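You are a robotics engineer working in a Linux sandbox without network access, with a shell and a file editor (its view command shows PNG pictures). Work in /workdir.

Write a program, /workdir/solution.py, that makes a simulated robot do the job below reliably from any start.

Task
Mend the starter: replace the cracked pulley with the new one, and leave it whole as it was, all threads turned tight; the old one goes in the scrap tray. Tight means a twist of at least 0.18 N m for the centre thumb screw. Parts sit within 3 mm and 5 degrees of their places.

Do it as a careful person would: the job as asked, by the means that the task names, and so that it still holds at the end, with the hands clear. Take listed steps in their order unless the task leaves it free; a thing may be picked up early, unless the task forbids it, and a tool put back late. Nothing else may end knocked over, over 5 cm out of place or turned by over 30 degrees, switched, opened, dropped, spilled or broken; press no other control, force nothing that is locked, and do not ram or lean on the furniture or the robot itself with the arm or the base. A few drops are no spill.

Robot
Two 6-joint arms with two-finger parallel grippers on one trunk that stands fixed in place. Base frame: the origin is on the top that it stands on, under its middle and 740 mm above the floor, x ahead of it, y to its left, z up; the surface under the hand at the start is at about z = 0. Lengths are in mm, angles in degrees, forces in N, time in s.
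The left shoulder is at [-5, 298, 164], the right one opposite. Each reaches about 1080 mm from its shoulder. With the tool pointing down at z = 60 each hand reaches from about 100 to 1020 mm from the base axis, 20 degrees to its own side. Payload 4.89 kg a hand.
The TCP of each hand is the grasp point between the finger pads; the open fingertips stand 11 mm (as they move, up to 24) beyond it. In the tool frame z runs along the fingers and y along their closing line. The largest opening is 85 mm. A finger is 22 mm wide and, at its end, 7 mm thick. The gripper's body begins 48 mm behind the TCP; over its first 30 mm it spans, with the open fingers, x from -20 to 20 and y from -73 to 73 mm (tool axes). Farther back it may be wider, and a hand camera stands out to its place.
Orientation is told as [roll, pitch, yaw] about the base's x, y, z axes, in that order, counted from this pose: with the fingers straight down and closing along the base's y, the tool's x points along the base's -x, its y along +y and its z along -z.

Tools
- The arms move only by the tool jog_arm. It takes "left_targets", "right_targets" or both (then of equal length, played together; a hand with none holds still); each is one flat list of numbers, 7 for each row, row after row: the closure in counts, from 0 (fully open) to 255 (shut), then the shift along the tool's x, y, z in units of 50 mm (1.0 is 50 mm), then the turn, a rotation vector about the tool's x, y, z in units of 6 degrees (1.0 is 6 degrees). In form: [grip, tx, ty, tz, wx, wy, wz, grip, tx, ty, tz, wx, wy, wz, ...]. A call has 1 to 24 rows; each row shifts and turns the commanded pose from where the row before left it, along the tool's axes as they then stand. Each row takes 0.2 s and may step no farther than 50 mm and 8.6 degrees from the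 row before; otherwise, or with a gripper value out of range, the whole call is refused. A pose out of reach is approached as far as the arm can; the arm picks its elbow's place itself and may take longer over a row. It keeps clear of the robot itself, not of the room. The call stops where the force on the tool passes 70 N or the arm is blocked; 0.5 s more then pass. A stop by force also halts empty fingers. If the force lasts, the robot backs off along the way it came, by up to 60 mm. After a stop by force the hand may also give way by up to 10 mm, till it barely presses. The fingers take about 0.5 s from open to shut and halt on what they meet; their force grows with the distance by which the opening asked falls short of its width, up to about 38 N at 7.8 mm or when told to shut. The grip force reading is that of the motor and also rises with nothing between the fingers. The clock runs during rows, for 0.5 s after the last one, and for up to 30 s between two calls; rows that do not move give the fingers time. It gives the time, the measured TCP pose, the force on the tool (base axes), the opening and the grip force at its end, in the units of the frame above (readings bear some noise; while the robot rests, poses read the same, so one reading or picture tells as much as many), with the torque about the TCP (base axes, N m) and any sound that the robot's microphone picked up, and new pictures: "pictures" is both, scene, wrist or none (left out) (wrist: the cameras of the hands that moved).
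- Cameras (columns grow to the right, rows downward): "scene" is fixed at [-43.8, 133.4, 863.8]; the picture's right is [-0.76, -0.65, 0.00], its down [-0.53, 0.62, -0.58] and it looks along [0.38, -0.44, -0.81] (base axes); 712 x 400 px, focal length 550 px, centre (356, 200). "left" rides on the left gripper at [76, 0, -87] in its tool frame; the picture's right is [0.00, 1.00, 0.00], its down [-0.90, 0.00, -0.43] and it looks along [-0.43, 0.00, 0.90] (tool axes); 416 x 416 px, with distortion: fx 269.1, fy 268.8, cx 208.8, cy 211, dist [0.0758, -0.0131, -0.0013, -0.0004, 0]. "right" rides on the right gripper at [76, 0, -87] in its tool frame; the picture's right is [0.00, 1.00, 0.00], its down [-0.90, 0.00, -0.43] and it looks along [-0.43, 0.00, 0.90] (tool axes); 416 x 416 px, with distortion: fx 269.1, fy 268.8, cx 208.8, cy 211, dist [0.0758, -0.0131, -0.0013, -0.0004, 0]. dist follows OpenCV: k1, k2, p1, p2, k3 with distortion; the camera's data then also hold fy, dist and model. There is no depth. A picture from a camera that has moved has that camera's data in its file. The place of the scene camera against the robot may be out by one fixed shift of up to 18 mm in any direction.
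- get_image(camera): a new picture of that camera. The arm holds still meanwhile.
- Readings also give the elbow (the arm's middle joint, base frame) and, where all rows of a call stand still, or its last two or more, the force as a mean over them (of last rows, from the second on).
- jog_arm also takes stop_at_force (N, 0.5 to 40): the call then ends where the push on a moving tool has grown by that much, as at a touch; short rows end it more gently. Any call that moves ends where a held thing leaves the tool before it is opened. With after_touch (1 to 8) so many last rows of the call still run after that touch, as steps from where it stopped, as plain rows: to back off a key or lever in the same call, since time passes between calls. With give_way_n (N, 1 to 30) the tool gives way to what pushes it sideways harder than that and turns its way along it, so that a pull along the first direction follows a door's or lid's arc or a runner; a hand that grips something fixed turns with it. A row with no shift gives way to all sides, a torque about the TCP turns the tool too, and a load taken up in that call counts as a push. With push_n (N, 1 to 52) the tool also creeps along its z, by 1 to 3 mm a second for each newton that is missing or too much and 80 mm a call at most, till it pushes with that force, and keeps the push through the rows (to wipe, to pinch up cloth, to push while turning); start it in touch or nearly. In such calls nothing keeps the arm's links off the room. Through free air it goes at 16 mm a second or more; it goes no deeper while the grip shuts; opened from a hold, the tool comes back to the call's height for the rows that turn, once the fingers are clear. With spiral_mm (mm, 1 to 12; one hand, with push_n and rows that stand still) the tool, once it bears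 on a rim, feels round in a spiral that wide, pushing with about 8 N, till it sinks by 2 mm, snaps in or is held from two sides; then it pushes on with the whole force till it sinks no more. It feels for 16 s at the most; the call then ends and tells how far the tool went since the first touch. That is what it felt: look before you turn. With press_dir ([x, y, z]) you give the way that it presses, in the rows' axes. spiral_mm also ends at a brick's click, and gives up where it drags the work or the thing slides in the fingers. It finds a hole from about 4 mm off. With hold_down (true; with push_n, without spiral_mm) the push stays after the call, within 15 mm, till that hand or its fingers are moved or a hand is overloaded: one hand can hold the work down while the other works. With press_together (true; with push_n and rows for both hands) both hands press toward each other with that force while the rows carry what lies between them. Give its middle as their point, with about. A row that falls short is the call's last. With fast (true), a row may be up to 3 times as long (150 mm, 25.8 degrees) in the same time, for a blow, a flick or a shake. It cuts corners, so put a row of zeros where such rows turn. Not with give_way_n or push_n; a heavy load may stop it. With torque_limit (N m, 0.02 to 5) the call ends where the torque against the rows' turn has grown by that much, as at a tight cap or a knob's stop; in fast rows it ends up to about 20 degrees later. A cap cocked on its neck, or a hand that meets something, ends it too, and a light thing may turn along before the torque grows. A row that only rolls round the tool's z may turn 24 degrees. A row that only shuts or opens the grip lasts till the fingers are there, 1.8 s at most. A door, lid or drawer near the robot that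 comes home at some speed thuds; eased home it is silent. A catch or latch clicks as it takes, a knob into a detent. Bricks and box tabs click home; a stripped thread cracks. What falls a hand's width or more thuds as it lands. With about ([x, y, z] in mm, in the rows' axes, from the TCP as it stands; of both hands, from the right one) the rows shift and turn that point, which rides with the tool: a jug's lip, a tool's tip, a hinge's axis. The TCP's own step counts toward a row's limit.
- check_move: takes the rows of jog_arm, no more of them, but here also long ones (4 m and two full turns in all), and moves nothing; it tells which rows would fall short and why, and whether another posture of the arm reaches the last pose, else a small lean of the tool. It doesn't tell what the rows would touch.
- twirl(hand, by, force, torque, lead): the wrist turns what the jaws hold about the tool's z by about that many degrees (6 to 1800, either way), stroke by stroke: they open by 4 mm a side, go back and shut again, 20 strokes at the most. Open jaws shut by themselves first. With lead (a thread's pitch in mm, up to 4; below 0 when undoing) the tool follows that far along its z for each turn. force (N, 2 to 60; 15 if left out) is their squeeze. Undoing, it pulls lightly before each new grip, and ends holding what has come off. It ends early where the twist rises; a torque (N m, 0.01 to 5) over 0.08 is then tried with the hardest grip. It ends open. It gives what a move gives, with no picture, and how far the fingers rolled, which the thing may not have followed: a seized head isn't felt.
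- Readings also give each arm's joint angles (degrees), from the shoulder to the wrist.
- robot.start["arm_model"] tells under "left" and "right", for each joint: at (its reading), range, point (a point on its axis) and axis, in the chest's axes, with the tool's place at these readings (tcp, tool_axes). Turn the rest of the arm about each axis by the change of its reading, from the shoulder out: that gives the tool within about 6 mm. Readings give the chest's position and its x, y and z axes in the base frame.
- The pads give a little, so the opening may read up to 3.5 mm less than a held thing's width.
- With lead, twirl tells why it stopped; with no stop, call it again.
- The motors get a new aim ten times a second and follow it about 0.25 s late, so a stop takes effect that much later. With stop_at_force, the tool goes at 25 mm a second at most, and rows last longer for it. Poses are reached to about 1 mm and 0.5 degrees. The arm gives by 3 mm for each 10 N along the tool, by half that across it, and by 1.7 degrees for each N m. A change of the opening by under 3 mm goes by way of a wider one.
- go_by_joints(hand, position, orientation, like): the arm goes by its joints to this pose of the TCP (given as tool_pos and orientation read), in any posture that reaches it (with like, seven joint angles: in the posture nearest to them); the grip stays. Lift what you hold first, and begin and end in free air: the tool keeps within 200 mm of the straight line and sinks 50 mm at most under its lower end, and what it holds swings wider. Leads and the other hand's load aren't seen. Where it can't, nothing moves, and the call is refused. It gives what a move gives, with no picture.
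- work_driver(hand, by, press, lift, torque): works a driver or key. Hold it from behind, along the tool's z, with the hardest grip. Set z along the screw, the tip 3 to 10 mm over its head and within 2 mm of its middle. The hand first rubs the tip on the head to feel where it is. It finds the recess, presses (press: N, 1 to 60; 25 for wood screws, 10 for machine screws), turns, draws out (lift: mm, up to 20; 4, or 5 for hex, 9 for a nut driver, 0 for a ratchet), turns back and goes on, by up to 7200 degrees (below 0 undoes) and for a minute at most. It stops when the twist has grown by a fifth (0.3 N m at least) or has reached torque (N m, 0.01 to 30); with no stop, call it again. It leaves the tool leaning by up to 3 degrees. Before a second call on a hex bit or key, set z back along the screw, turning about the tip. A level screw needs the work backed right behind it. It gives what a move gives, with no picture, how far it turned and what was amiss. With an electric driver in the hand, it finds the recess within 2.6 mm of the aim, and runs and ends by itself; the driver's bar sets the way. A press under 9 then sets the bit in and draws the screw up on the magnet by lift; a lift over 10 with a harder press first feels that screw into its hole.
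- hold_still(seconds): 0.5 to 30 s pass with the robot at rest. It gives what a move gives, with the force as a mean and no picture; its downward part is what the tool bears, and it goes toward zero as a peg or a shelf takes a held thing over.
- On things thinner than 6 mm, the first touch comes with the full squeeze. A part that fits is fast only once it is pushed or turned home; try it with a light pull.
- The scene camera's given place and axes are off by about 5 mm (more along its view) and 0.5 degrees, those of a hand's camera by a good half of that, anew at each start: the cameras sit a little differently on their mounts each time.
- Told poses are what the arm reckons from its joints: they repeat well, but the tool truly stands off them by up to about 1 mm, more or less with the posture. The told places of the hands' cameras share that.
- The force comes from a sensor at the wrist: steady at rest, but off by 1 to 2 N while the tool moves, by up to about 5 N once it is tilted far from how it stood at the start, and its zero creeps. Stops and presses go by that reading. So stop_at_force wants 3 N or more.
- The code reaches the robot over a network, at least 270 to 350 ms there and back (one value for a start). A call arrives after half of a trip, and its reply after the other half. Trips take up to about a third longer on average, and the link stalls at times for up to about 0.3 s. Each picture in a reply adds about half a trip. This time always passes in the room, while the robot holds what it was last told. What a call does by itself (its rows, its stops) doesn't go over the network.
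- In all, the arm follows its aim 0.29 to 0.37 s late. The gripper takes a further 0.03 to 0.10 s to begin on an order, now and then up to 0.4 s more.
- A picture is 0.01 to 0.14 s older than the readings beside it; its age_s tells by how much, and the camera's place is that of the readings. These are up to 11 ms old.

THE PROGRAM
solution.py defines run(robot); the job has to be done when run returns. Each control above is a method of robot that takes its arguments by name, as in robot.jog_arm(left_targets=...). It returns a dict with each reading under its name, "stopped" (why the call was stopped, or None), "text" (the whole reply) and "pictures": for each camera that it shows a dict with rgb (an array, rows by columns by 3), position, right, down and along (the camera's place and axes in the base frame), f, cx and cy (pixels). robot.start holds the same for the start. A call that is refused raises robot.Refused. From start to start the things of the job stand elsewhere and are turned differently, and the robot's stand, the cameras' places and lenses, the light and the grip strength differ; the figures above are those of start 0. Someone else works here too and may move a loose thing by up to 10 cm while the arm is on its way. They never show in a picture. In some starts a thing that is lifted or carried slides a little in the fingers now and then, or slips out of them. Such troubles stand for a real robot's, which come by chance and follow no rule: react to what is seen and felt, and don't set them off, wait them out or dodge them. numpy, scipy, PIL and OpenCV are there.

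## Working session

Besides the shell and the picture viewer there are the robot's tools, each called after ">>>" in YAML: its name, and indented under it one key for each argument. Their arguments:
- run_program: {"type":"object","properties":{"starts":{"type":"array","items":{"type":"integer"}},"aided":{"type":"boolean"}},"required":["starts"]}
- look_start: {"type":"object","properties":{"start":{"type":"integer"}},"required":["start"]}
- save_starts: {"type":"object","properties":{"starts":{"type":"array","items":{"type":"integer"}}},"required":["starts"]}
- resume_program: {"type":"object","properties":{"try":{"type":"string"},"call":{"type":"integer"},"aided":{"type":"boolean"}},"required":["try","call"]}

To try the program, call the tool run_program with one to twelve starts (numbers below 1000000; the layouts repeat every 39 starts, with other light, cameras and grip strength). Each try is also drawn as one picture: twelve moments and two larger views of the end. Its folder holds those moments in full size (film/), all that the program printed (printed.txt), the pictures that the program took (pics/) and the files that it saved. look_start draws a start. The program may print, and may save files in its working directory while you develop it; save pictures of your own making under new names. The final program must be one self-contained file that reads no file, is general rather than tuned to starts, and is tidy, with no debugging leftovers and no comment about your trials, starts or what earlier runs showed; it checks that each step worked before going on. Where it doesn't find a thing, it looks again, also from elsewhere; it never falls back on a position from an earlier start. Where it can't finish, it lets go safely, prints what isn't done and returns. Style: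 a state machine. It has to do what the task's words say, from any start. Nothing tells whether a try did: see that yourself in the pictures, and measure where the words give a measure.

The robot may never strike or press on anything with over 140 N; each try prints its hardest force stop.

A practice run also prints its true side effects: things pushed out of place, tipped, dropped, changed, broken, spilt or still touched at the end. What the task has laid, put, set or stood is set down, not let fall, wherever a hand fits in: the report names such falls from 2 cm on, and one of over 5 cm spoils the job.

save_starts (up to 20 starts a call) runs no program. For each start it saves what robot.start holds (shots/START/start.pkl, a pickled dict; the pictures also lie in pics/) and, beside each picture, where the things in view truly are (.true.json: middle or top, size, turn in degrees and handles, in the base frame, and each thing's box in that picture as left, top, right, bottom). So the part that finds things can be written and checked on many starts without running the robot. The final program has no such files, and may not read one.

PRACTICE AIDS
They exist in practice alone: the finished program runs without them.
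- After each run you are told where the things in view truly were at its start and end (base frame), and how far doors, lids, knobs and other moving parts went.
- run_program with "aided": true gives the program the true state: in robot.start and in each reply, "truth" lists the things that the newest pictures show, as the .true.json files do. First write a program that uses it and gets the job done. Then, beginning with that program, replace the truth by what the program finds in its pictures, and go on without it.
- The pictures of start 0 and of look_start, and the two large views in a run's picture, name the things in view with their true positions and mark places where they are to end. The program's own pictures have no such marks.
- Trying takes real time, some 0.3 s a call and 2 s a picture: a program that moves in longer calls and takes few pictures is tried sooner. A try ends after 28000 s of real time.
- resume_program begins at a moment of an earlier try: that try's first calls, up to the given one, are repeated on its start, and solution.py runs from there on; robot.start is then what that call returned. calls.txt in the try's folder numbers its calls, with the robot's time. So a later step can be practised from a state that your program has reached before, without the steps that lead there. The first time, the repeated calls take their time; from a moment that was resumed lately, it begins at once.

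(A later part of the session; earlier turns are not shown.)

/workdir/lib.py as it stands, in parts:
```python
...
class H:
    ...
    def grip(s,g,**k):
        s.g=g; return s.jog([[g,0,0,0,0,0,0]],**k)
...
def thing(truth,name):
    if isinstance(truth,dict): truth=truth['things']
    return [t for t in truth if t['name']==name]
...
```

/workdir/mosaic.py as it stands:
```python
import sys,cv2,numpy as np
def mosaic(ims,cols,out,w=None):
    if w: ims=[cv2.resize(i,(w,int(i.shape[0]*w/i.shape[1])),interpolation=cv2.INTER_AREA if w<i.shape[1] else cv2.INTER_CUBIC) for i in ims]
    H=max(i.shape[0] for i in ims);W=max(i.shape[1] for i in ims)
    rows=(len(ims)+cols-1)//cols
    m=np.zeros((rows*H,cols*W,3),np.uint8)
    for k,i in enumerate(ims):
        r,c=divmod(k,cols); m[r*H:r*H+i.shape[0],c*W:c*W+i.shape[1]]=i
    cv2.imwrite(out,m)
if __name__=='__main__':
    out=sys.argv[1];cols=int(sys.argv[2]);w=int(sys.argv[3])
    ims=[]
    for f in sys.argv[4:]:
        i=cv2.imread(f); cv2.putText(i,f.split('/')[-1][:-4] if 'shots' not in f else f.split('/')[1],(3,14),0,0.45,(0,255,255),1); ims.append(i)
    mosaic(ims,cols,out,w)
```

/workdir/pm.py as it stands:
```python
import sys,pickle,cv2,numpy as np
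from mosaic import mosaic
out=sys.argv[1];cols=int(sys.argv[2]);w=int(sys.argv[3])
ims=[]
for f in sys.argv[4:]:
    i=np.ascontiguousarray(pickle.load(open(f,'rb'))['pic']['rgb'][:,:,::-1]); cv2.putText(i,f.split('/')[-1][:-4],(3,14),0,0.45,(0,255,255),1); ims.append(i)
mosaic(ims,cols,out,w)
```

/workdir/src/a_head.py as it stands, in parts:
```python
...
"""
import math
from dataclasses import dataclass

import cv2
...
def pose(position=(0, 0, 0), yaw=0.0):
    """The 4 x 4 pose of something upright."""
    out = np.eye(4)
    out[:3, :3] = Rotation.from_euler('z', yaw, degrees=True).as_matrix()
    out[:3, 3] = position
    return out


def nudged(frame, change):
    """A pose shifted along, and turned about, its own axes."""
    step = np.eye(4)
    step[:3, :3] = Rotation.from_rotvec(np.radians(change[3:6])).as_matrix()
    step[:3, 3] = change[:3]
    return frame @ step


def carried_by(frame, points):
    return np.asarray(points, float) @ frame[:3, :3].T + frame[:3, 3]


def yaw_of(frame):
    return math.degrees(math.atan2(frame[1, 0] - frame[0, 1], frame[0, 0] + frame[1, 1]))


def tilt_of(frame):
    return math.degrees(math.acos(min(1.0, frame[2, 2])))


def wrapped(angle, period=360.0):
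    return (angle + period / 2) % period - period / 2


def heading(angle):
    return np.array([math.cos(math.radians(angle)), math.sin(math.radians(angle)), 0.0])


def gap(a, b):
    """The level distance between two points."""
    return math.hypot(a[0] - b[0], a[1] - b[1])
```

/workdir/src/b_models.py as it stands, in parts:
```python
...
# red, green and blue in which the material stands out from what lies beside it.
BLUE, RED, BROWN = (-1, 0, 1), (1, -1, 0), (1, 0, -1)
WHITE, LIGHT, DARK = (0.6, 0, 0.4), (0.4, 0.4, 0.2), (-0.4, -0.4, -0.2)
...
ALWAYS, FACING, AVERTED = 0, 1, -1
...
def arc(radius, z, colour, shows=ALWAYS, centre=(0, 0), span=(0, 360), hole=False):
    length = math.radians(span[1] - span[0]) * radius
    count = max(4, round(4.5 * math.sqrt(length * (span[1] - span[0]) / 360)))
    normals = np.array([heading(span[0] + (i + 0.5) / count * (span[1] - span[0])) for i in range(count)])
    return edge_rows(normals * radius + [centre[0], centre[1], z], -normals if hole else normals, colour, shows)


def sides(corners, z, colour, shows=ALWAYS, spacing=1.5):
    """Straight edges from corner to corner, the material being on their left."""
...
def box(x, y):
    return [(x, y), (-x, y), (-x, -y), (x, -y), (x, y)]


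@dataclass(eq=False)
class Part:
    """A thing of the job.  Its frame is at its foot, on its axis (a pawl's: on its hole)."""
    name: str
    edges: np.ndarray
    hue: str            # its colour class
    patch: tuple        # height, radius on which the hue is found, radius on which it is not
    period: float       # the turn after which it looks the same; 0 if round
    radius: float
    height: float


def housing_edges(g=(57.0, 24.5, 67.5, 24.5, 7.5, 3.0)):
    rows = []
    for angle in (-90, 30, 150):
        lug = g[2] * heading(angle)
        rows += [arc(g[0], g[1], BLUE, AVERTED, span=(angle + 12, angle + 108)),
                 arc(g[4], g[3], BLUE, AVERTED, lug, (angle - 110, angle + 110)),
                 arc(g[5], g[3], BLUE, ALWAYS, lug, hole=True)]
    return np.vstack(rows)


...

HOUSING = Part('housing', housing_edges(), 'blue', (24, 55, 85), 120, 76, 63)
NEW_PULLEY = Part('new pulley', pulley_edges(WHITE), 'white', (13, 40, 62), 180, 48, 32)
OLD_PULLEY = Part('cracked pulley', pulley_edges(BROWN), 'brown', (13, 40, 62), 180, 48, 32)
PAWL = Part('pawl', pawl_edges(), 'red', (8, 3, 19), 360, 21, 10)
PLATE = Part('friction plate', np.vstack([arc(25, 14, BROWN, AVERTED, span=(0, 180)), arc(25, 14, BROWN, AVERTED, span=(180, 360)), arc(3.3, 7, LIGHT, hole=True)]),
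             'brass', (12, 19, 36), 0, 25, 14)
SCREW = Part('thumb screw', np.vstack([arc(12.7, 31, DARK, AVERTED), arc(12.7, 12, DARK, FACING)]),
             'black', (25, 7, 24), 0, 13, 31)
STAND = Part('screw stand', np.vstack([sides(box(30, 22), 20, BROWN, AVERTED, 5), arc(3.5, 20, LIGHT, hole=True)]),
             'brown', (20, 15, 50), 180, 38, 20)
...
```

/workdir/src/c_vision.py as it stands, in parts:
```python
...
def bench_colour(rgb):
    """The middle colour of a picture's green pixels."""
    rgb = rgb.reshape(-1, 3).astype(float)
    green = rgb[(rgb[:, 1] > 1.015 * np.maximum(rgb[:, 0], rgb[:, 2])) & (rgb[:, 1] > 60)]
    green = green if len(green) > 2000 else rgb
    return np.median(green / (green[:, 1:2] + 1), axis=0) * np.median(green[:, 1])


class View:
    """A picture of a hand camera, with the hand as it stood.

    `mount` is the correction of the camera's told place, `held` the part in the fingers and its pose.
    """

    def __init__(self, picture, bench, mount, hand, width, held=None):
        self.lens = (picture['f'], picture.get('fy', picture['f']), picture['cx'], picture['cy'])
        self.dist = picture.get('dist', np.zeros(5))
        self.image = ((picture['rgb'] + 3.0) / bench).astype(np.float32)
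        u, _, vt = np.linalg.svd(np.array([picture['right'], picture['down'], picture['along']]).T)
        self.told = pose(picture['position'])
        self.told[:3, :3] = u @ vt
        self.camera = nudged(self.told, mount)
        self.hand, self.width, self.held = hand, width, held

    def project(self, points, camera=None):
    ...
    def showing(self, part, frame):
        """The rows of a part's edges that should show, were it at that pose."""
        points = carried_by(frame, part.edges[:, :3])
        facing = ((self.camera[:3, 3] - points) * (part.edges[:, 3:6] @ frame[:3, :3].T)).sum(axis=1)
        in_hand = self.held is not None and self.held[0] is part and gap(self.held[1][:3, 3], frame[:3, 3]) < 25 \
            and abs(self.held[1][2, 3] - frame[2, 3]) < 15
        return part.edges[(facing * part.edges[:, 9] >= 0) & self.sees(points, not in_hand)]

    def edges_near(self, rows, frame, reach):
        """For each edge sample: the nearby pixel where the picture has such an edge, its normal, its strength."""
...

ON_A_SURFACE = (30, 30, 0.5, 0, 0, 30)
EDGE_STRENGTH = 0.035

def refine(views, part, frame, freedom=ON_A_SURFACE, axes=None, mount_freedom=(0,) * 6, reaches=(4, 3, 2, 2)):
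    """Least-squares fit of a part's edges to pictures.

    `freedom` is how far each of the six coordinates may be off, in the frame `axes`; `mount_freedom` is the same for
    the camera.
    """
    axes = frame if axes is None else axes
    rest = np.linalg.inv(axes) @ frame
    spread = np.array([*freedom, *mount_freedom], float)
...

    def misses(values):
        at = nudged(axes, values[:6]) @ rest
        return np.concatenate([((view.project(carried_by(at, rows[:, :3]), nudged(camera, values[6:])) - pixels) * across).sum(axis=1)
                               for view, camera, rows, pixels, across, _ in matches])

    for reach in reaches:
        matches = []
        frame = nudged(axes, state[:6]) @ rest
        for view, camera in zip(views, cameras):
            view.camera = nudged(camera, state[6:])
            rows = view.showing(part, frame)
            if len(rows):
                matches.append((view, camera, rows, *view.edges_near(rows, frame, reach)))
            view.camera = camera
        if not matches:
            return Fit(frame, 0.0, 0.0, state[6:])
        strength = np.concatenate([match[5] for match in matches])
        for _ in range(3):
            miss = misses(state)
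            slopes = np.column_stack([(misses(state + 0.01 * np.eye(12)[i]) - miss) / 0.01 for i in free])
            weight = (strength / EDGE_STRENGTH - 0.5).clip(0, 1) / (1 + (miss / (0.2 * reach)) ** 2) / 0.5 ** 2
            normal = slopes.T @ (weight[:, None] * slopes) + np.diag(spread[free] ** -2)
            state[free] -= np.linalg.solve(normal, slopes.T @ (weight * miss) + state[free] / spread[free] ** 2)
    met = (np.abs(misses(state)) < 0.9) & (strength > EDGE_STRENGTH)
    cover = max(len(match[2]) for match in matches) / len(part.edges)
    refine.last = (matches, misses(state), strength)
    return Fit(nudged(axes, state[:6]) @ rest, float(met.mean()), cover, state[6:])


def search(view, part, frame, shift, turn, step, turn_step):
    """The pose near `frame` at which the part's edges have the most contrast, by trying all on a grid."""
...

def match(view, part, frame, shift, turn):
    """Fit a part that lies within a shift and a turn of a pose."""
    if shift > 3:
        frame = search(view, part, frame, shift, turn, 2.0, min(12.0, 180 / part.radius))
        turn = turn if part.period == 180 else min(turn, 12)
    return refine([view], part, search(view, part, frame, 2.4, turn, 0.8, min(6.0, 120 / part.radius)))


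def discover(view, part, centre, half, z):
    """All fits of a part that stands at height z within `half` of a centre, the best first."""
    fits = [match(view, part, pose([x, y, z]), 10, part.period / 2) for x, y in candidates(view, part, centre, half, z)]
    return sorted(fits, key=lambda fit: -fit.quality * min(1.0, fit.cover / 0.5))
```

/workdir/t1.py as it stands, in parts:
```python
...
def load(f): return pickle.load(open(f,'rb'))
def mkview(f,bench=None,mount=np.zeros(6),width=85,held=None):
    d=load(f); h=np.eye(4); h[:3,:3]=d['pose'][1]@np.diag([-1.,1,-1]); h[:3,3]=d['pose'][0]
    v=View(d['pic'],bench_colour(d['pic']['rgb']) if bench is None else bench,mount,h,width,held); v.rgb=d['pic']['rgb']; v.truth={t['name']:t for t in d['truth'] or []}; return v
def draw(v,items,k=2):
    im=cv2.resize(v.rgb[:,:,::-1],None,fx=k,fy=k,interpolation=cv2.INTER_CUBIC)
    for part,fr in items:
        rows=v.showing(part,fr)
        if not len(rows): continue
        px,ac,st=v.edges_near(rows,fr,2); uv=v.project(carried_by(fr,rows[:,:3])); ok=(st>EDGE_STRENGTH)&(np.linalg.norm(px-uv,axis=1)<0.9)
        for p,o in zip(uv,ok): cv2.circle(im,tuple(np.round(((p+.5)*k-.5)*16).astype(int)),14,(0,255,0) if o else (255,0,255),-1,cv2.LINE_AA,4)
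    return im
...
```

```bash
cd /workdir; python3 - <<'E'
import re
s=open('src/b_models.py').read()
a=s.index("def housing_edges"); b=s.index("HOUSING = Part")
s=s[:a]+'''def housing_edges():
    """The rim and the three lugs; the shaft's wings lie along x."""
    rows = []
    for angle in (-90, 30, 150):
        lug = 68.05 * heading(angle)
        rows += [arc(58.1, 22, BLUE, AVERTED, span=(angle + 12, angle + 108)),
                 arc(8.1, 22, BLUE, AVERTED, lug, (angle - 110, angle + 110)),
                 arc(2.55, 22, BLUE, ALWAYS, lug, hole=True)]
    return np.vstack(rows)


def pulley_edges(colour):
    """The flange, and the bore with its slot along x."""
    rows = [arc(48, 13.1, colour, AVERTED, span=(a, a + 90)) for a in (0, 90, 180, 270)]
    for s in (1, -1):
        slot = s * np.array([(7.4, 3.05), (12.55, 3.05), (12.55, -3.05), (7.4, -3.05)])
        rows += [sides(slot, 22, LIGHT, spacing=1.0), arc(7.5, 22, LIGHT, span=(s * 90 - 55, s * 90 + 55), hole=True)]
    return np.vstack(rows)


def pawl_edges():
    outline = [(0, -6), (8.3, -5.6), (17.2, -8.9), (19.8, -5.8), (13.3, 2.2), (1.2, 5.9)]
    return np.vstack([sides(outline, 10, RED, AVERTED), arc(6, 10, RED, AVERTED, span=(80, 270)),
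                      sides(outline, 0, RED, FACING, 3.0), arc(6, 0, RED, FACING, span=(80, 270)),
                      arc(3, 10, RED, hole=True)])


'''+s[b:]
s=s.replace("(24, 55, 85)","(22, 56, 85)").replace("12.7, 31","12.4, 31").replace("12.7, 12","12.4, 12").replace("arc(3.5, 20","arc(3.4, 20")
open('src/b_models.py','w').write(s)
s=open('src/c_vision.py').read()
s=s.replace("reaches=(4, 3, 2, 2)):","reaches=(4, 3, 2, 2), seeds=None):")
s=s.replace("""        frame = nudged(axes, state[:6]) @ rest
        for view, camera in zip(views, cameras):
            view.camera = nudged(camera, state[6:])
            rows = view.showing(part, frame)
            if len(rows):
                matches.append((view, camera, rows, *view.edges_near(rows, frame, reach)))
            view.camera = camera
""","""        for view, camera, frame in zip(views, cameras, seeds or [nudged(axes, state[:6]) @ rest] * len(views)):
            view.camera = nudged(camera, state[6:])
            rows = view.showing(part, frame)
            if len(rows):
                matches.append((view, camera, rows, *view.edges_near(rows, frame, reach)))
            view.camera = camera
        seeds = None
""")
s=s.replace("(1 + (miss / (0.2 * reach)) ** 2) / 0.5 ** 2","(1 + (miss / max(0.2 * reach, 1.5 * np.median(np.abs(miss)))) ** 2) / 0.5 ** 2")
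open('src/c_vision.py','w').write(s)
E
cat > t4.py <<'E'
from t1 import *
from mosaic import mosaic
R='runs/0%02d_start11/%s.pkl'
V=[mkview(R%(8,f'st{k}')) for k in range(12)]; B=bench_colour(mkview(R%(8,'np0')).rgb)
Fs=[refine([v],HOUSING,match(v,HOUSING,pose([315,-320,3],-90),8,6).frame,(30,30,5,0,0,30)) for v in V]
F=refine(V,HOUSING,Fs[0].frame,(30,30,.01,0,0,30),mount_freedom=(2,2,4,.2,.2,.2),seeds=[f.frame for f in Fs]); print(F.mount,F.quality,F.frame[:3,3],yaw_of(F.frame)); M=F.mount; np.save('mount11.npy',M)
ims=[]
def show(tag,F): print(f'{tag:12s}',F.frame[:3,3],'yaw %.1f tilt %.1f q %.2f c %.2f'%(yaw_of(F.frame),tilt_of(F.frame),F.quality,F.cover))
if __name__=='__main__':
  for k in range(6):
    v=mkview(R%(11,f'pw{k}'),B,M); H=match(v,HOUSING,pose([310,-317,3],-75),4,6); show('hou',H)
    P=match(v,OLD_PULLEY,nudged(H.frame,[0,0,9,0,0,0]),2,6); show('old',P); it=[(HOUSING,H.frame),(OLD_PULLEY,P.frame)]
    for sg in (0,180):
        W=match(v,PAWL,nudged(nudged(P.frame,[0,0,0,0,0,sg]),[0,19.2,22,0,0,0]),2,12); rel=np.linalg.inv(nudged(P.frame,[0,0,0,0,0,sg]))@W.frame; print('   pawl',rel[:3,3],'%.1f q %.2f'%(yaw_of(rel),W.quality)); it.append((PAWL,W.frame))
    if k<3: ims.append(draw(v,it,4)[:1100,280:1380])
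  for k in range(3):
    v=mkview(R%(11,f'pl{k}'),B,M); H=match(v,HOUSING,pose([310,-317,3],-75),4,6); show('hou',H); P=match(v,PLATE,nudged(H.frame,[0,0,37,0,0,0]),2,0); show('plate',P)
    ims.append(draw(v,[(PLATE,P.frame)],4)[:1100,280:1380])
  mosaic(ims,3,'v/m3.png',600)
E
python3 t4.py
```

```text
[-1.18 -1.77 -0.67 -0.15 -0.1   0.1 ] 0.9894613583138173 [ 314.98 -319.98    4.37] -89.93390516161809
hou          [ 310.51 -317.16    4.25] yaw -75.3 tilt 0.0 q 1.00 c 0.69
old          [ 310.52 -317.18   14.21] yaw -75.5 tilt 0.0 q 0.84 c 1.00
   pawl [ 0.26 19.12 20.99] -0.1 q 0.88
   pawl [-0.42 18.64 21.14] 1.1 q 0.88
hou          [ 310.45 -316.69    4.11] yaw -75.3 tilt 0.0 q 0.99 c 0.83
old          [ 310.42 -316.49   14.11] yaw -75.3 tilt 0.0 q 0.75 c 0.85
   pawl [ 1.2  19.2  20.52] -0.9 q 0.86
   pawl [-0.28 18.58 21.62] -0.2 q 0.79
hou          [ 310.39 -317.16    4.48] yaw -75.3 tilt 0.0 q 0.97 c 0.77
old          [ 310.88 -317.08   14.61] yaw -75.2 tilt 0.0 q 0.86 c 0.84
   pawl [ 0.35 18.07 20.61] 0.4 q 0.91
   pawl [-0.12 18.49 21.69] -0.4 q 0.64
hou          [ 310.63 -317.15    4.47] yaw -75.3 tilt 0.0 q 1.00 c 0.87
old          [ 310.64 -317.23   14.41] yaw -74.8 tilt 0.0 q 0.80 c 1.00
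   pawl [ 0.31 19.03 21.75] -0.7 q 0.98
   pawl [-0.16 18.53 21.39] 0.1 q 0.76
hou          [ 310.69 -317.28    4.26] yaw -75.3 tilt 0.0 q 0.94 c 0.92
old          [ 310.86 -317.4    14.19] yaw -75.3 tilt 0.0 q 0.83 c 0.97
   pawl [ 0.21 18.97 21.66] -1.0 q 0.77
   pawl [ 0.37 19.5  20.51] -1.2 q 0.75
hou          [ 310.69 -316.99    4.31] yaw -75.3 tilt 0.0 q 0.98 c 0.76
old          [ 310.67 -317.1    14.08] yaw -74.8 tilt 0.0 q 0.87 c 1.00
   pawl [ 0.36 19.48 20.75] -0.6 q 0.88
   pawl [-0.08 18.37 20.97] 0.1 q 0.91
hou          [ 310.67 -317.      4.19] yaw -75.3 tilt 0.0 q 0.98 c 0.73
plate        [ 310.18 -317.56   41.45] yaw -75.3 tilt 0.0 q 0.38 c 1.00
hou          [ 310.67 -317.18    4.36] yaw -75.3 tilt 0.0 q 1.00 c 0.73
plate        [ 310.98 -317.09   41.78] yaw -75.3 tilt 0.0 q 0.72 c 1.00
hou          [ 310.66 -317.      3.91] yaw -75.3 tilt 0.0 q 0.97 c 0.86
plate        [ 310.81 -317.44   41.38] yaw -75.3 tilt 0.0 q 0.67 c 0.71
```

View /workdir/v/m3.png

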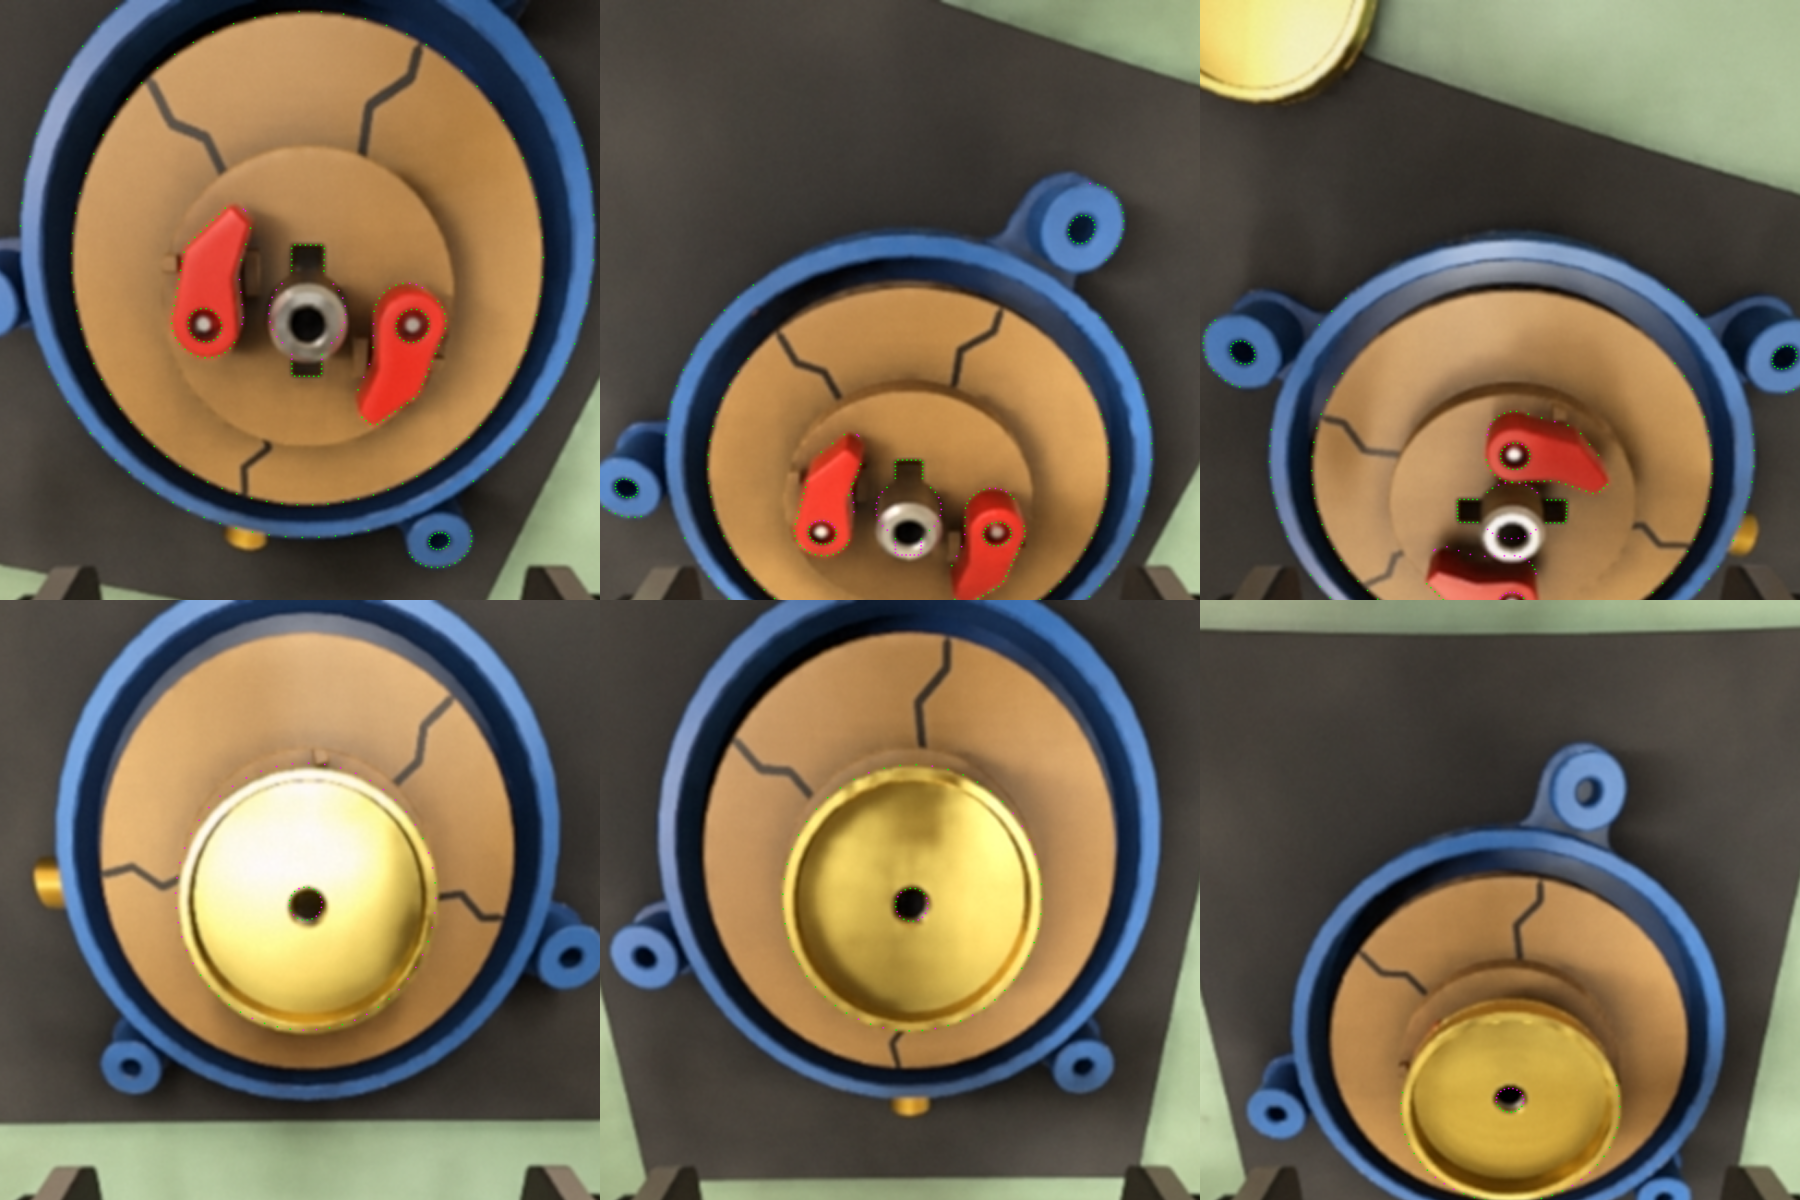

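```bash
cd /workdir; cat > t5.py <<'E'
from t1 import *
from mosaic import mosaic
from scipy.optimize import least_squares
R='runs/0%02d_start11/%s.pkl'
B=bench_colour(mkview(R%(8,'np0')).rgb)
V=[mkview(R%(8,f'st{k}'),B) for k in range(12)]
Fs=[refine([v],HOUSING,match(v,HOUSING,pose([315,-320,3],-90),8,6).frame,(30,30,5,0,0,30)) for v in V]
F=refine(V,HOUSING,pose([315,-320,3],-90),(30,30,.01,0,0,30),mount_freedom=(2,2,4,.2,.2,.2),seeds=[f.frame for f in Fs]); print(F.mount,F.quality,F.frame[:3,3],yaw_of(F.frame)); M=F.mount; np.save('mount11.npy',M)
V=[mkview(R%(11,f'pw{k}'),B,M) for k in range(6)]
def show(tag,F): print(f'{tag:12s}',F.frame[:3,3],'yaw %.1f tilt %.1f q %.2f c %.2f'%(yaw_of(F.frame),tilt_of(F.frame),F.quality,F.cover))
P=refine(V,OLD_PULLEY,pose([310.5,-317.2,12],-75),(30,30,5,0,0,30)); show('old',P)
H=refine(V,HOUSING,pose([310.5,-317.2,3],-75),(30,30,5,0,0,30)); show('hou',H)
O0=np.array([(0, -6), (8.3, -5.6), (17.2, -8.9), (19.8, -5.8), (13.3, 2.2), (1.2, 5.9)])
def pe(g,mode):
    O=g[:12].reshape(6,2); rows=[]
    for i in range(5):
        e=sides(O0[i:i+2],10,RED,mode); t=np.linalg.norm(e[:,:2]-O0[i],axis=1)/np.linalg.norm(O0[i+1]-O0[i]); e[:,:2]=O[i]+t[:,None]*(O[i+1]-O[i]); rows.append(e)
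    a=arc(6,10,RED,mode,span=(80,270)); a[:,:2]*=g[12]/6; h=arc(3,10,RED,hole=True); h[:,:2]*=g[13]/3; h[:,2]=10+g[14]
    return np.vstack(rows+[a,h])
for mode in (AVERTED,ALWAYS):
  g=np.r_[O0.ravel(),6,3,0]
  for it in range(2):
    PAWL.edges=pe(g,mode); obs=[]; fr=[]
    for j,sg in enumerate((0,180)):
        f0=nudged(nudged(pose([*P.frame[:2,3],12],yaw_of(P.frame)),[0,0,0,0,0,sg]),[0,19.2,22,0,0,0]); W=refine(V,PAWL,f0,(3,3,2,0,0,10)); fr.append(W.frame); m,miss,st=refine.last; i=0
        rel=np.linalg.inv(f0)@W.frame; print(rel[:3,3],yaw_of(rel),W.quality)
        for v,cam,rows,px,ac,stv in m:
            ok=(stv>EDGE_STRENGTH)&(np.abs(miss[i:i+len(rows)])<1.5); i+=len(rows); idx=np.array([np.flatnonzero((PAWL.edges==r).all(1))[0] for r in rows]); obs.append((j,v,idx[ok],px[ok],ac[ok]))
    def res(x):
        E=pe(x[:15],mode); return np.concatenate([((v.project(carried_by(nudged(fr[j],[*x[15+4*j:18+4*j],0,0,x[18+4*j]]),E[idx,:3]))-px)*ac).sum(1) for j,v,idx,px,ac in obs]+[(x[:12]-O0.ravel())/3,[x[18]+x[22]]])
    r=least_squares(res,np.r_[g,np.zeros(8)],loss='soft_l1',f_scale=.3); g=r.x[:15]; print(mode,r.x,np.median(np.abs(r.fun)))
  for v in V:
    o=''
    for j in range(2):
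        W=refine([v],PAWL,fr[j],(3,3,.2,0,0,10)); rel=np.linalg.inv(fr[j])@W.frame; o+=f' {rel[:2,3]} {yaw_of(rel):.1f} q{W.quality:.2f} |'
    print(o)
E
python3 t5.py; python3 pm.py v/m1.png 5 380 runs/013_start11/{b0,b1,g0,g1,h0,h1,i0,j0,j1,k1,p0,p1,s0,s1}.pkl runs/011_start11/s4.pkl
```

```text
[-1.17 -2.36  0.57 -0.15 -0.1   0.1 ] 0.9906377998829725 [ 314.98 -319.97    3.  ] -89.933583772481
old          [ 310.63 -317.18   12.81] yaw -75.0 tilt 0.0 q 0.78 c 1.00
hou          [ 310.57 -317.11    2.96] yaw -75.3 tilt 0.0 q 0.95 c 0.92
[ 0.28 -0.25  0.04] -0.5844361294263154 0.8896797153024911
[-0.16 -0.49  0.15] -0.04386135310150422 0.8518518518518519
-1 [ 0.02 -6.18  8.03 -5.63 17.16 -8.92 20.02 -5.9  13.07  2.55  1.17  5.84  5.99  2.81  0.3  -0.03  0.01 -0.18  0.05 -0.05  0.02 -0.16 -0.04] 0.22456932276290617
[ 0.26 -0.25 -0.11] -0.5262483862518417 0.9395017793594306
[-0.22 -0.5   0.05] -0.027164219135221532 0.9407407407407408
-1 [ 0.02 -6.16  8.05 -5.63 17.15 -8.92 20.   -5.89 13.05  2.57  1.18  5.85  6.    2.79  0.42 -0.01 -0.02 -0.03  0.04  0.01  0.01 -0.07 -0.04] 0.22527388209447047
 [-0.   -0.04] -0.1 q1.00 | [0.01 0.  ] 0.0 q1.00 |
 [-0.44 -0.01] -0.1 q1.00 | [ 0.53 -0.06] -0.1 q1.00 |
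 [ 0.03 -0.41] 0.6 q1.00 | [0.06 0.29] -0.4 q1.00 |
 [0.05 0.04] 0.0 q1.00 | [-0.11  0.  ] -0.0 q1.00 |
 [0.13 0.09] -0.3 q0.90 | [-0.27 -0.02] 0.1 q0.91 |
 [-0.08  0.12] 0.1 q1.00 | [ 0.03 -0.16] 0.5 q0.93 |
[ 0.26 -0.28 -0.04] -0.542301479875215 0.8307692307692308
[-0.14 -0.48  0.09] -0.15677740286090378 0.841025641025641
0 [-0.01 -6.08  7.89 -5.56 17.27 -8.97 20.05 -5.84 13.18  2.52  1.2   5.87  6.03  2.81  0.37 -0.03 -0.   -0.16  0.02 -0.06  0.02 -0.17 -0.02] 0.24495062811699775
[ 0.24 -0.29 -0.2 ] -0.4554813294235424 0.8846153846153846
[-0.21 -0.48 -0.04] -0.13829521581945328 0.9076923076923077
0 [-0.01 -6.08  7.88 -5.54 17.27 -8.97 20.05 -5.8  13.2   2.57  1.21  5.88  6.04  2.79  0.54 -0.01 -0.02 -0.06  0.04  0.01  0.   -0.06 -0.04] 0.25757390071698905
 [-0.06 -0.07] 0.1 q0.91 | [-0.    0.03] -0.2 q1.00 |
 [-0.43  0.01] 0.0 q0.98 | [ 0.46 -0.04] 0.1 q0.97 |
 [ 0.03 -0.42] 0.4 q0.97 | [0.08 0.43] -0.3 q1.00 |
 [0.08 0.05] -0.1 q1.00 | [-0.1   0.02] -0.1 q1.00 |
 [0.28 0.16] 0.4 q0.91 | [-0.29 -0.06] 0.4 q0.94 |
 [-0.06  0.12] 0.0 q0.98 | [ 0.05 -0.19] 0.7 q0.75 |
```

View /workdir/v/m1.png

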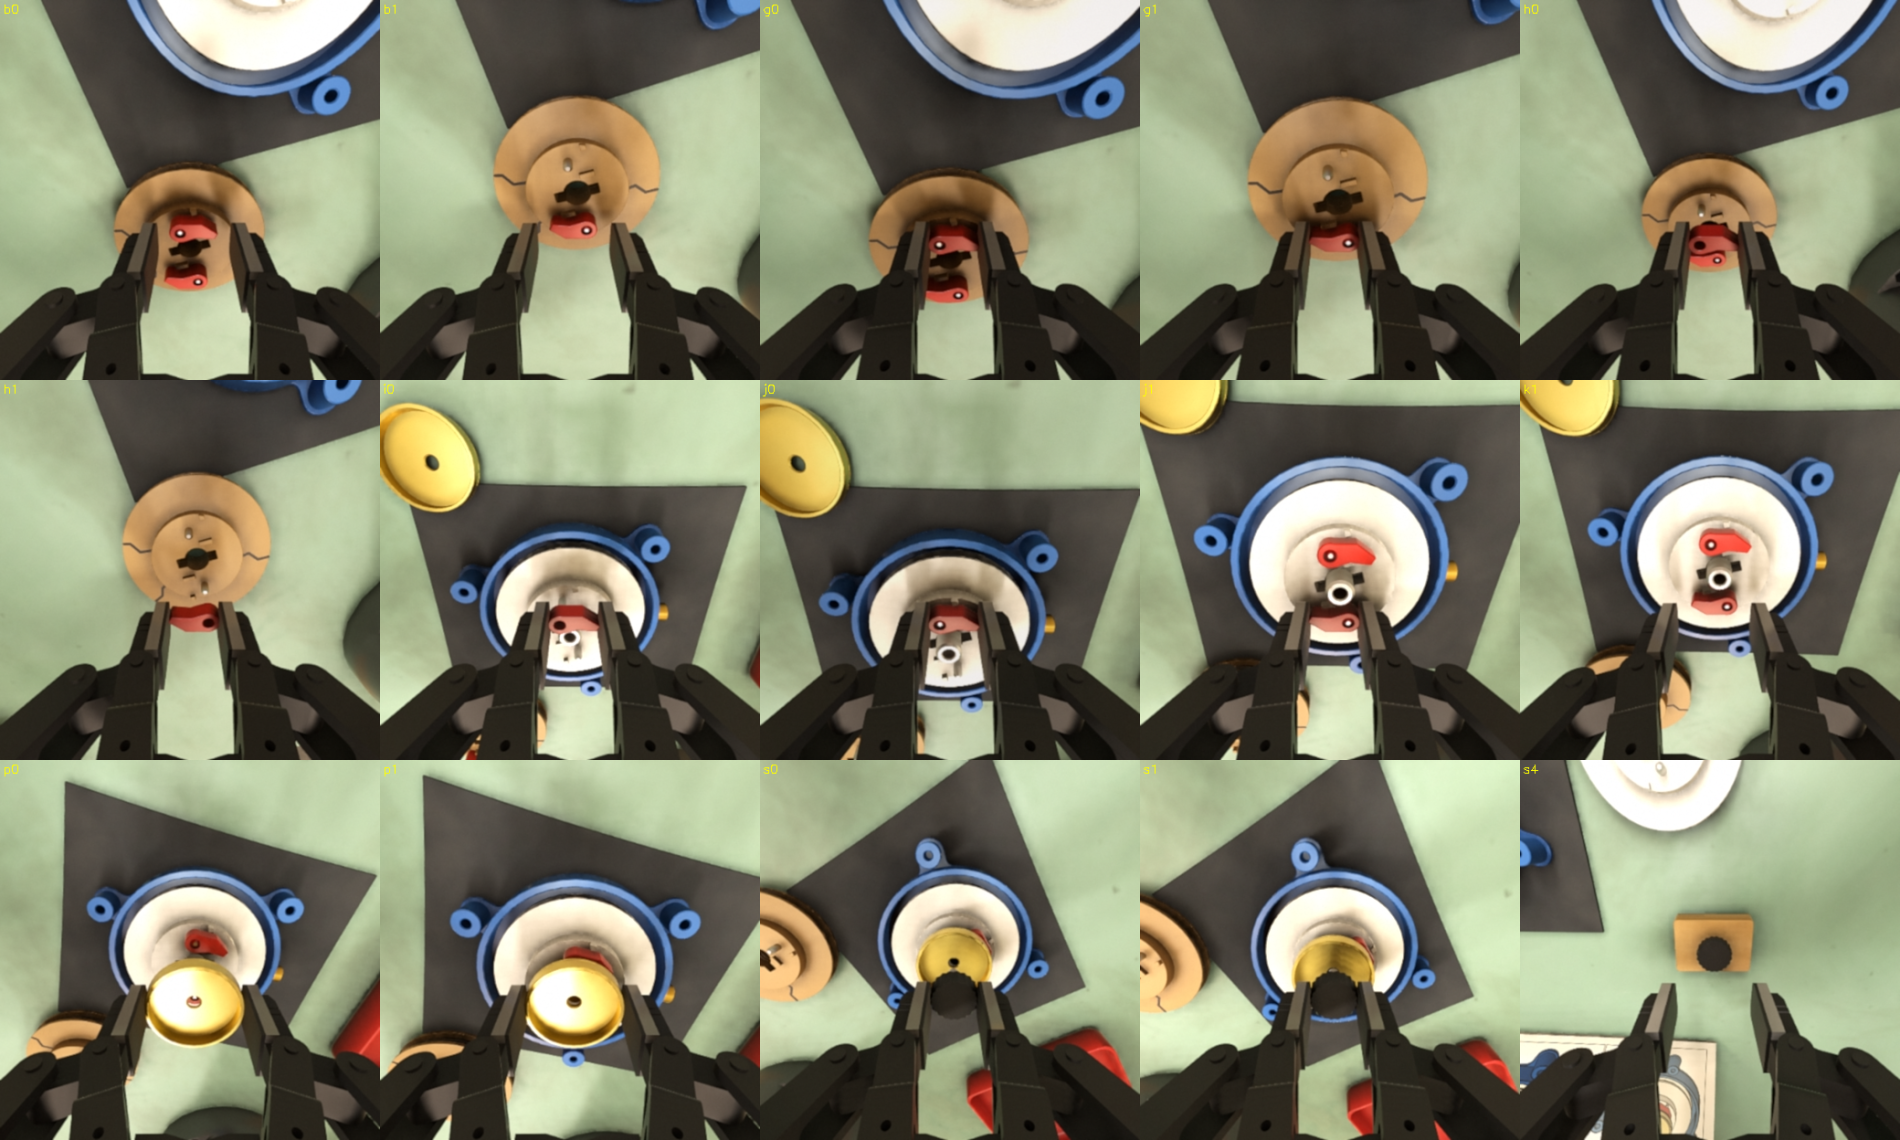

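```bash
cd /workdir; grep -n "centre thumb screw" runs/011_start11/printed.txt | head -8
python3 - <<'E'
s=open('/workdir/src/b_models.py').read()
a=s.index("def pawl_edges"); 
s=s[:a]+'''def pawl_edges():
    outline = [(0, -6.15), (8.05, -5.63), (17.15, -8.92), (20, -5.9), (13.05, 2.57), (1.18, 5.85)]
    return np.vstack([sides(outline, 10, RED, AVERTED), arc(6, 10, RED, AVERTED, span=(80, 270)),
                      arc(2.8, 10.3, RED, hole=True)])


def plate_edges():
    return np.vstack([arc(25, 14, BRASS, AVERTED, span=(0, 180)), arc(25, 14, BRASS, AVERTED, span=(180, 360)),
                      arc(3.3, 7, LIGHT, hole=True)])


def screw_edges():
    return np.vstack([arc(12.4, z, DARK, shows, span=(a, a + 90))
                      for z, shows in ((31, AVERTED), (12, FACING)) for a in (0, 90, 180, 270)])


def stand_edges():
    return np.vstack([sides(box(30, 22), 20, BROWN, AVERTED, 4), arc(3.4, 20, LIGHT, hole=True)])


ANY_WAY = tuple(range(-180, 180, 15))
HUB_GRIP = Grip((0, 0, 35), ANY_WAY, 57, 72, 49)

HOUSING = Part('housing', housing_edges(), 'blue', (22, 56, 85), 120, 76, 42)
NEW_PULLEY = Part('new pulley', pulley_edges(WHITE), 'white', (13, 40, 62), 180, 48, 32, HUB_GRIP)
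OLD_PULLEY = Part('cracked pulley', pulley_edges(BROWN), 'brown', (13, 40, 62), 180, 48, 32, HUB_GRIP)
PAWL = Part('pawl', pawl_edges(), 'red', (8, 3, 19), 360, 21, 10, Grip((7.0, -2.0, 26.5), (-106, 74), 26.5, 38, 21.5))
PLATE = Part('friction plate', plate_edges(), 'brass', (12, 19, 36), 0, 25, 14, Grip((0, 0, 26.5), ANY_WAY, 50, 64, 43))
SCREW = Part('thumb screw', screw_edges(), 'black', (25, 7, 24), 0, 13, 31, Grip((0, 0, 46.5), ANY_WAY, 26, 36, 19))
STAND = Part('screw stand', stand_edges(), 'brown', (20, 15, 50), 180, 38, 20)
TRAY = Part('scrap tray', sides(box(75, 75), 28, RED, AVERTED, 8), 'red', (16, 62, 120), 90, 106, 28)

MAT_TOP = 3.0
PULLEY_SEAT, PLATE_SEAT = 9.0, 37.0     # heights over the housing's foot
SCREW_HOME, THREAD_START = 32.0, 38.0
THREAD_PITCH = 1.0
PINS = (pose((0, 19, 22), 0), pose((0, -19, 22), 180))      # where the pawls sit on a pulley


'''
s=s.replace("BLUE, RED, BROWN = (-1, 0, 1), (1, -1, 0), (1, 0, -1)","BLUE, RED, BROWN, BRASS = (-1, 0, 1), (1, -1, 0), (1, 0, -1), (1, 0, -0.6)")
s=s.replace('''@dataclass(eq=False)
class Part:''','''@dataclass
class Grip:
    point: tuple        # where the TCP goes, in the part's frame
    turns: tuple        # the hand's possible yaws against the part
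    width: float
    opening: float      # before and after
    squeeze: float      # the opening asked while holding


@dataclass(eq=False)
class Part:''').replace("    height: float\n","    height: float\n    grip: Grip = None\n")
open('/workdir/src/b_models.py','w').write(s)
E
cat > src/d_arm.py <<'E'
# ---------------------------------------------------------------- the arms

# The hand's frame is at the TCP, with z up while the fingers point down and the camera toward -x.
# A stance is that frame as [x, y, z, lean about x, lean about y, yaw], the yaw counted through whole turns.
TOOL_AXES = np.diag([-1.0, 1.0, -1.0])
FULL_OPENING = 85.2
WRIST_RANGE = 168.0
GIVE = 0.3          # mm for each newton along the tool


def stance(position, yaw):
    return np.array([*position, 0, 0, yaw], float)


def frame_of(st):
    return nudged(pose(st[:3], st[5]), [0, 0, 0, st[3], st[4], 0])


def stance_of(frame, near_yaw):
    yaw = near_yaw + wrapped(yaw_of(frame) - near_yaw)
    lean = np.degrees(Rotation.from_matrix(pose(yaw=yaw)[:3, :3].T @ frame[:3, :3]).as_rotvec())
    return np.array([*frame[:3, 3], lean[0], lean[1], yaw])


def raised(st, height):
    return st + [0, 0, height, 0, 0, 0]


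def turned(st, angle):
    return st + [0, 0, 0, 0, 0, angle]


class Arm:
    """One arm with its gripper and camera.  Rows are relative, so it keeps track of the commanded stance, `aim`."""

    def __init__(self, robot, side):
        self.robot, self.side = robot, side
        model = robot.start['arm_model'][side]
        self.base = np.array(model['point'][0]) + robot.start['chest position']
        self.wrist_sense = math.copysign(1, model['axis'][-1][2])
        self.aim = np.zeros(6)
        self.read(robot.start)
        self.aim, self.landings = self.at.copy(), 1
        self.opening, self.load = FULL_OPENING, None
        self.bench, self.mount, self.calibrated = None, np.zeros(6), False
        self.camera_to_hand = np.linalg.inv(camera_frame(robot.start['pictures'][side])) @ self.frame

    def read(self, reply):
        self.frame = pose(reply[f'{self.side}_tool_pos'])
        self.frame[:3, :3] = Rotation.from_euler('xyz', reply[f'{self.side}_orientation'], degrees=True).as_matrix()
        self.at = stance_of(self.frame, self.aim[5])
        self.force = np.array(reply[f'{self.side}_contact_force'], float)
        self.twist = float(reply[f'{self.side}_moment'][2])
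        self.width = float(reply[f'{self.side}_width'])
        self.wrist = float(reply[f'{self.side}_joint angles'][-1])

    def bearing(self, point):
        return math.degrees(math.atan2(point[1] - self.base[1], point[0] - self.base[0]))

    def wrist_at(self, st):
        """About what the last joint would read at a stance."""
        def angle(s):
            return self.wrist_sense * (s[5] - self.bearing(s)) - math.degrees(math.asin(min(1.0, 134 / gap(s, self.base))))
        return self.wrist + angle(st) - angle(self.at)

    def ways(self, frame):
        """The stances that give a frame, within the wrist's range."""
        nearest = stance_of(frame, self.at[5])
        return [st for st in (turned(nearest, a) for a in (-360, 0, 360)) if abs(self.wrist_at(st)) < WRIST_RANGE]

    def row(self, shift=(0, 0, 0), turn=(0, 0, 0)):
        return [round(255 * (1 - self.opening / FULL_OPENING)), *(TOOL_AXES @ shift / 50), *(TOOL_AXES @ turn / 6)]

    def rows(self, path, step, turn_step):
        """The rows that lead from the aim through a list of stances, leg by leg."""
        legs = []
        for here, there in zip([self.aim, *path], path):
            count = math.ceil(max(np.linalg.norm((there - here)[:3]) / step, np.linalg.norm((there - here)[3:]) / turn_step))
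            frames = [frame_of(here + (there - here) * i / max(count, 1)) for i in range(count + 1)]
            changes = [np.linalg.inv(a) @ b for a, b in zip(frames, frames[1:])]
            legs.append([self.row(c[:3, 3], np.degrees(Rotation.from_matrix(c[:3, :3]).as_rotvec())) for c in changes])
        return legs

    def reaches(self, path):
        """How many stances of a path the arm would get through."""
        step = 40.0
        while sum(map(len, legs := self.rows(path, step, min(step / 3, 100)))) > 24:
            step *= 1.3
        flat = [float(value) for leg in legs for row in leg for value in row]
        if not flat:
            return len(path)
        short = re.search(r'fall short: row (\d+)', self.robot.check_move(**{f'{self.side}_targets': flat})['text'])
        return int(np.searchsorted(np.cumsum([len(leg) for leg in legs]), int(short[1]))) if short else len(path)

    def play(self, rows, end, **options):
        """Send rows that end at a stance.  Returns whether they ran to their end."""
        whole = True
        for first in range(0, len(rows), 24):
            part = rows[first:first + 24]
            reply = self.robot.jog_arm(**{f'{self.side}_targets': [float(value) for row in part for value in row]},
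                                       pictures='none', **options)
            wrist, at = self.wrist, self.at
            self.read(reply)
            self.aim = turned(at, self.wrist_sense * (self.wrist - wrist) + self.bearing(self.at) - self.bearing(at))
            self.at = stance_of(self.frame, self.aim[5])
            if reply['stopped'] or 'out of reach' in reply['text']:
                whole = False
                break
        if whole:
            self.aim = end.copy()
        else:
            self.aim, self.landings = self.at.copy(), 1
        if self.load is not None and self.width < self.load.part.grip.width - 4:
            raise Dropped(self)
        return whole

    def move(self, *path, step=48.0, **options):
        """Go through stances.  Each free landing also tells a little about where the aim truly is."""
        force = self.force
        whole = self.play(sum(self.rows(path, step, 8.4), []) + [self.row()], path[-1], **options)
        if whole and np.linalg.norm(self.force - force) < 2:
            self.landings += 1
            self.aim += (self.at - self.aim) / min(self.landings, 4)
        return whole

    def roll(self, angle, row_angle=23.0, rest=0, **options):
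        """Turn about the tool's own axis."""
        count = math.ceil(abs(angle) / row_angle)
        rows = [self.row(turn=(0, 0, angle / count))] * count if count else []
        end = stance_of(nudged(frame_of(self.aim), [0, 0, 0, 0, 0, angle]), self.aim[5] + angle)
        whole = self.play(rows + [self.row()] * rest, end, **options)
        if 'push_n' in options:
            self.aim[2] = self.at[2] - GIVE * options['push_n']
        return whole

    def rest(self):
        """Stand still for steady readings."""
        self.play([self.row()] * 3, self.aim)

    def open_to(self, opening):
        if opening != self.opening:
            self.opening = opening
            self.play([self.row()], self.aim)

    def look(self):
        picture = self.robot.get_image(camera=self.side)['pictures'][self.side]
        self.frame = camera_frame(picture) @ self.camera_to_hand
        self.at = stance_of(self.frame, self.at[5])
        if self.bench is None:
            self.bench = bench_colour(picture['rgb'])
        held = None if self.load is None else (self.load.part, self.load.frame)
        return View(picture, self.bench, self.mount, self.frame, self.width, held)


class Dropped(Trouble):
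    """The thing has left the fingers."""

    def __init__(self, arm):
        super().__init__(f'the {arm.load.part.name} slipped out of the fingers')
        self.thing = arm.load
        self.thing.put(self.thing.frame)
        arm.load = None


E
python3 - <<'E'
s=open('/workdir/src/c_vision.py').read()
s=s.replace("""        u, _, vt = np.linalg.svd(np.array([picture['right'], picture['down'], picture['along']]).T)
        self.told = pose(picture['position'])
        self.told[:3, :3] = u @ vt
""","""        self.told = camera_frame(picture)
""")
s=s.replace('''class View:''','''def camera_frame(picture):
    frame = pose(picture['position'])
    u, _, vt = np.linalg.svd(np.array([picture['right'], picture['down'], picture['along']]).T)
    frame[:3, :3] = u @ vt
    return frame


class View:''')
s=s.replace("ON_A_SURFACE = (30, 30, 0.5, 0, 0, 30)","ON_A_SURFACE = (30, 30, 0.2, 0, 0, 30)\nAT_ANY_HEIGHT = (30, 30, 5, 0, 0, 30)")
s=s.replace("def match(view, part, frame, shift, turn):","def match(view, part, frame, shift, turn, freedom=ON_A_SURFACE):").replace("min(6.0, 120 / part.radius)))","min(6.0, 120 / part.radius)), freedom)")
s=s.replace("def discover(view, part, centre, half, z):","def discover(view, part, centre, half, z, freedom=ON_A_SURFACE):").replace("10, part.period / 2) for","10, part.period / 2, freedom) for")
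open('/workdir/src/c_vision.py','w').write(s)
s=open('/workdir/src/a_head.py').read().replace("import math\n","import math\nimport re\n")
open('/workdir/src/a_head.py','w').write(s)
E
```

```text
3:   T centre thumb screw [311.0, -317.0, 94.0] yaw 0.0 tilt 1 [79.0, 110.0]
5:   T centre thumb screw [394.0, -129.0, 75.0] yaw -89.0 tilt 1 [59.0, 91.0]
7:   T centre thumb screw [394.0, -129.0, 39.0] yaw -89.0 tilt 1 [24.0, 55.0]
11:   T centre thumb screw [394.0, -129.0, 24.0] yaw -89.0 tilt 1 [8.0, 39.0]
12:   T centre thumb screw [394.0, -129.0, 24.0] yaw -89.0 tilt 0 [8.0, 39.0]
19:   T centre thumb screw [394.0, -129.0, 24.0] yaw -89.0 tilt 0 [8.0, 39.0]
27:   T centre thumb screw [394.0, -129.0, 24.0] yaw -89.0 tilt 0 [8.0, 39.0]
37:   T centre thumb screw [394.0, -129.0, 24.0] yaw -89.0 tilt 0 [8.0, 39.0]
```

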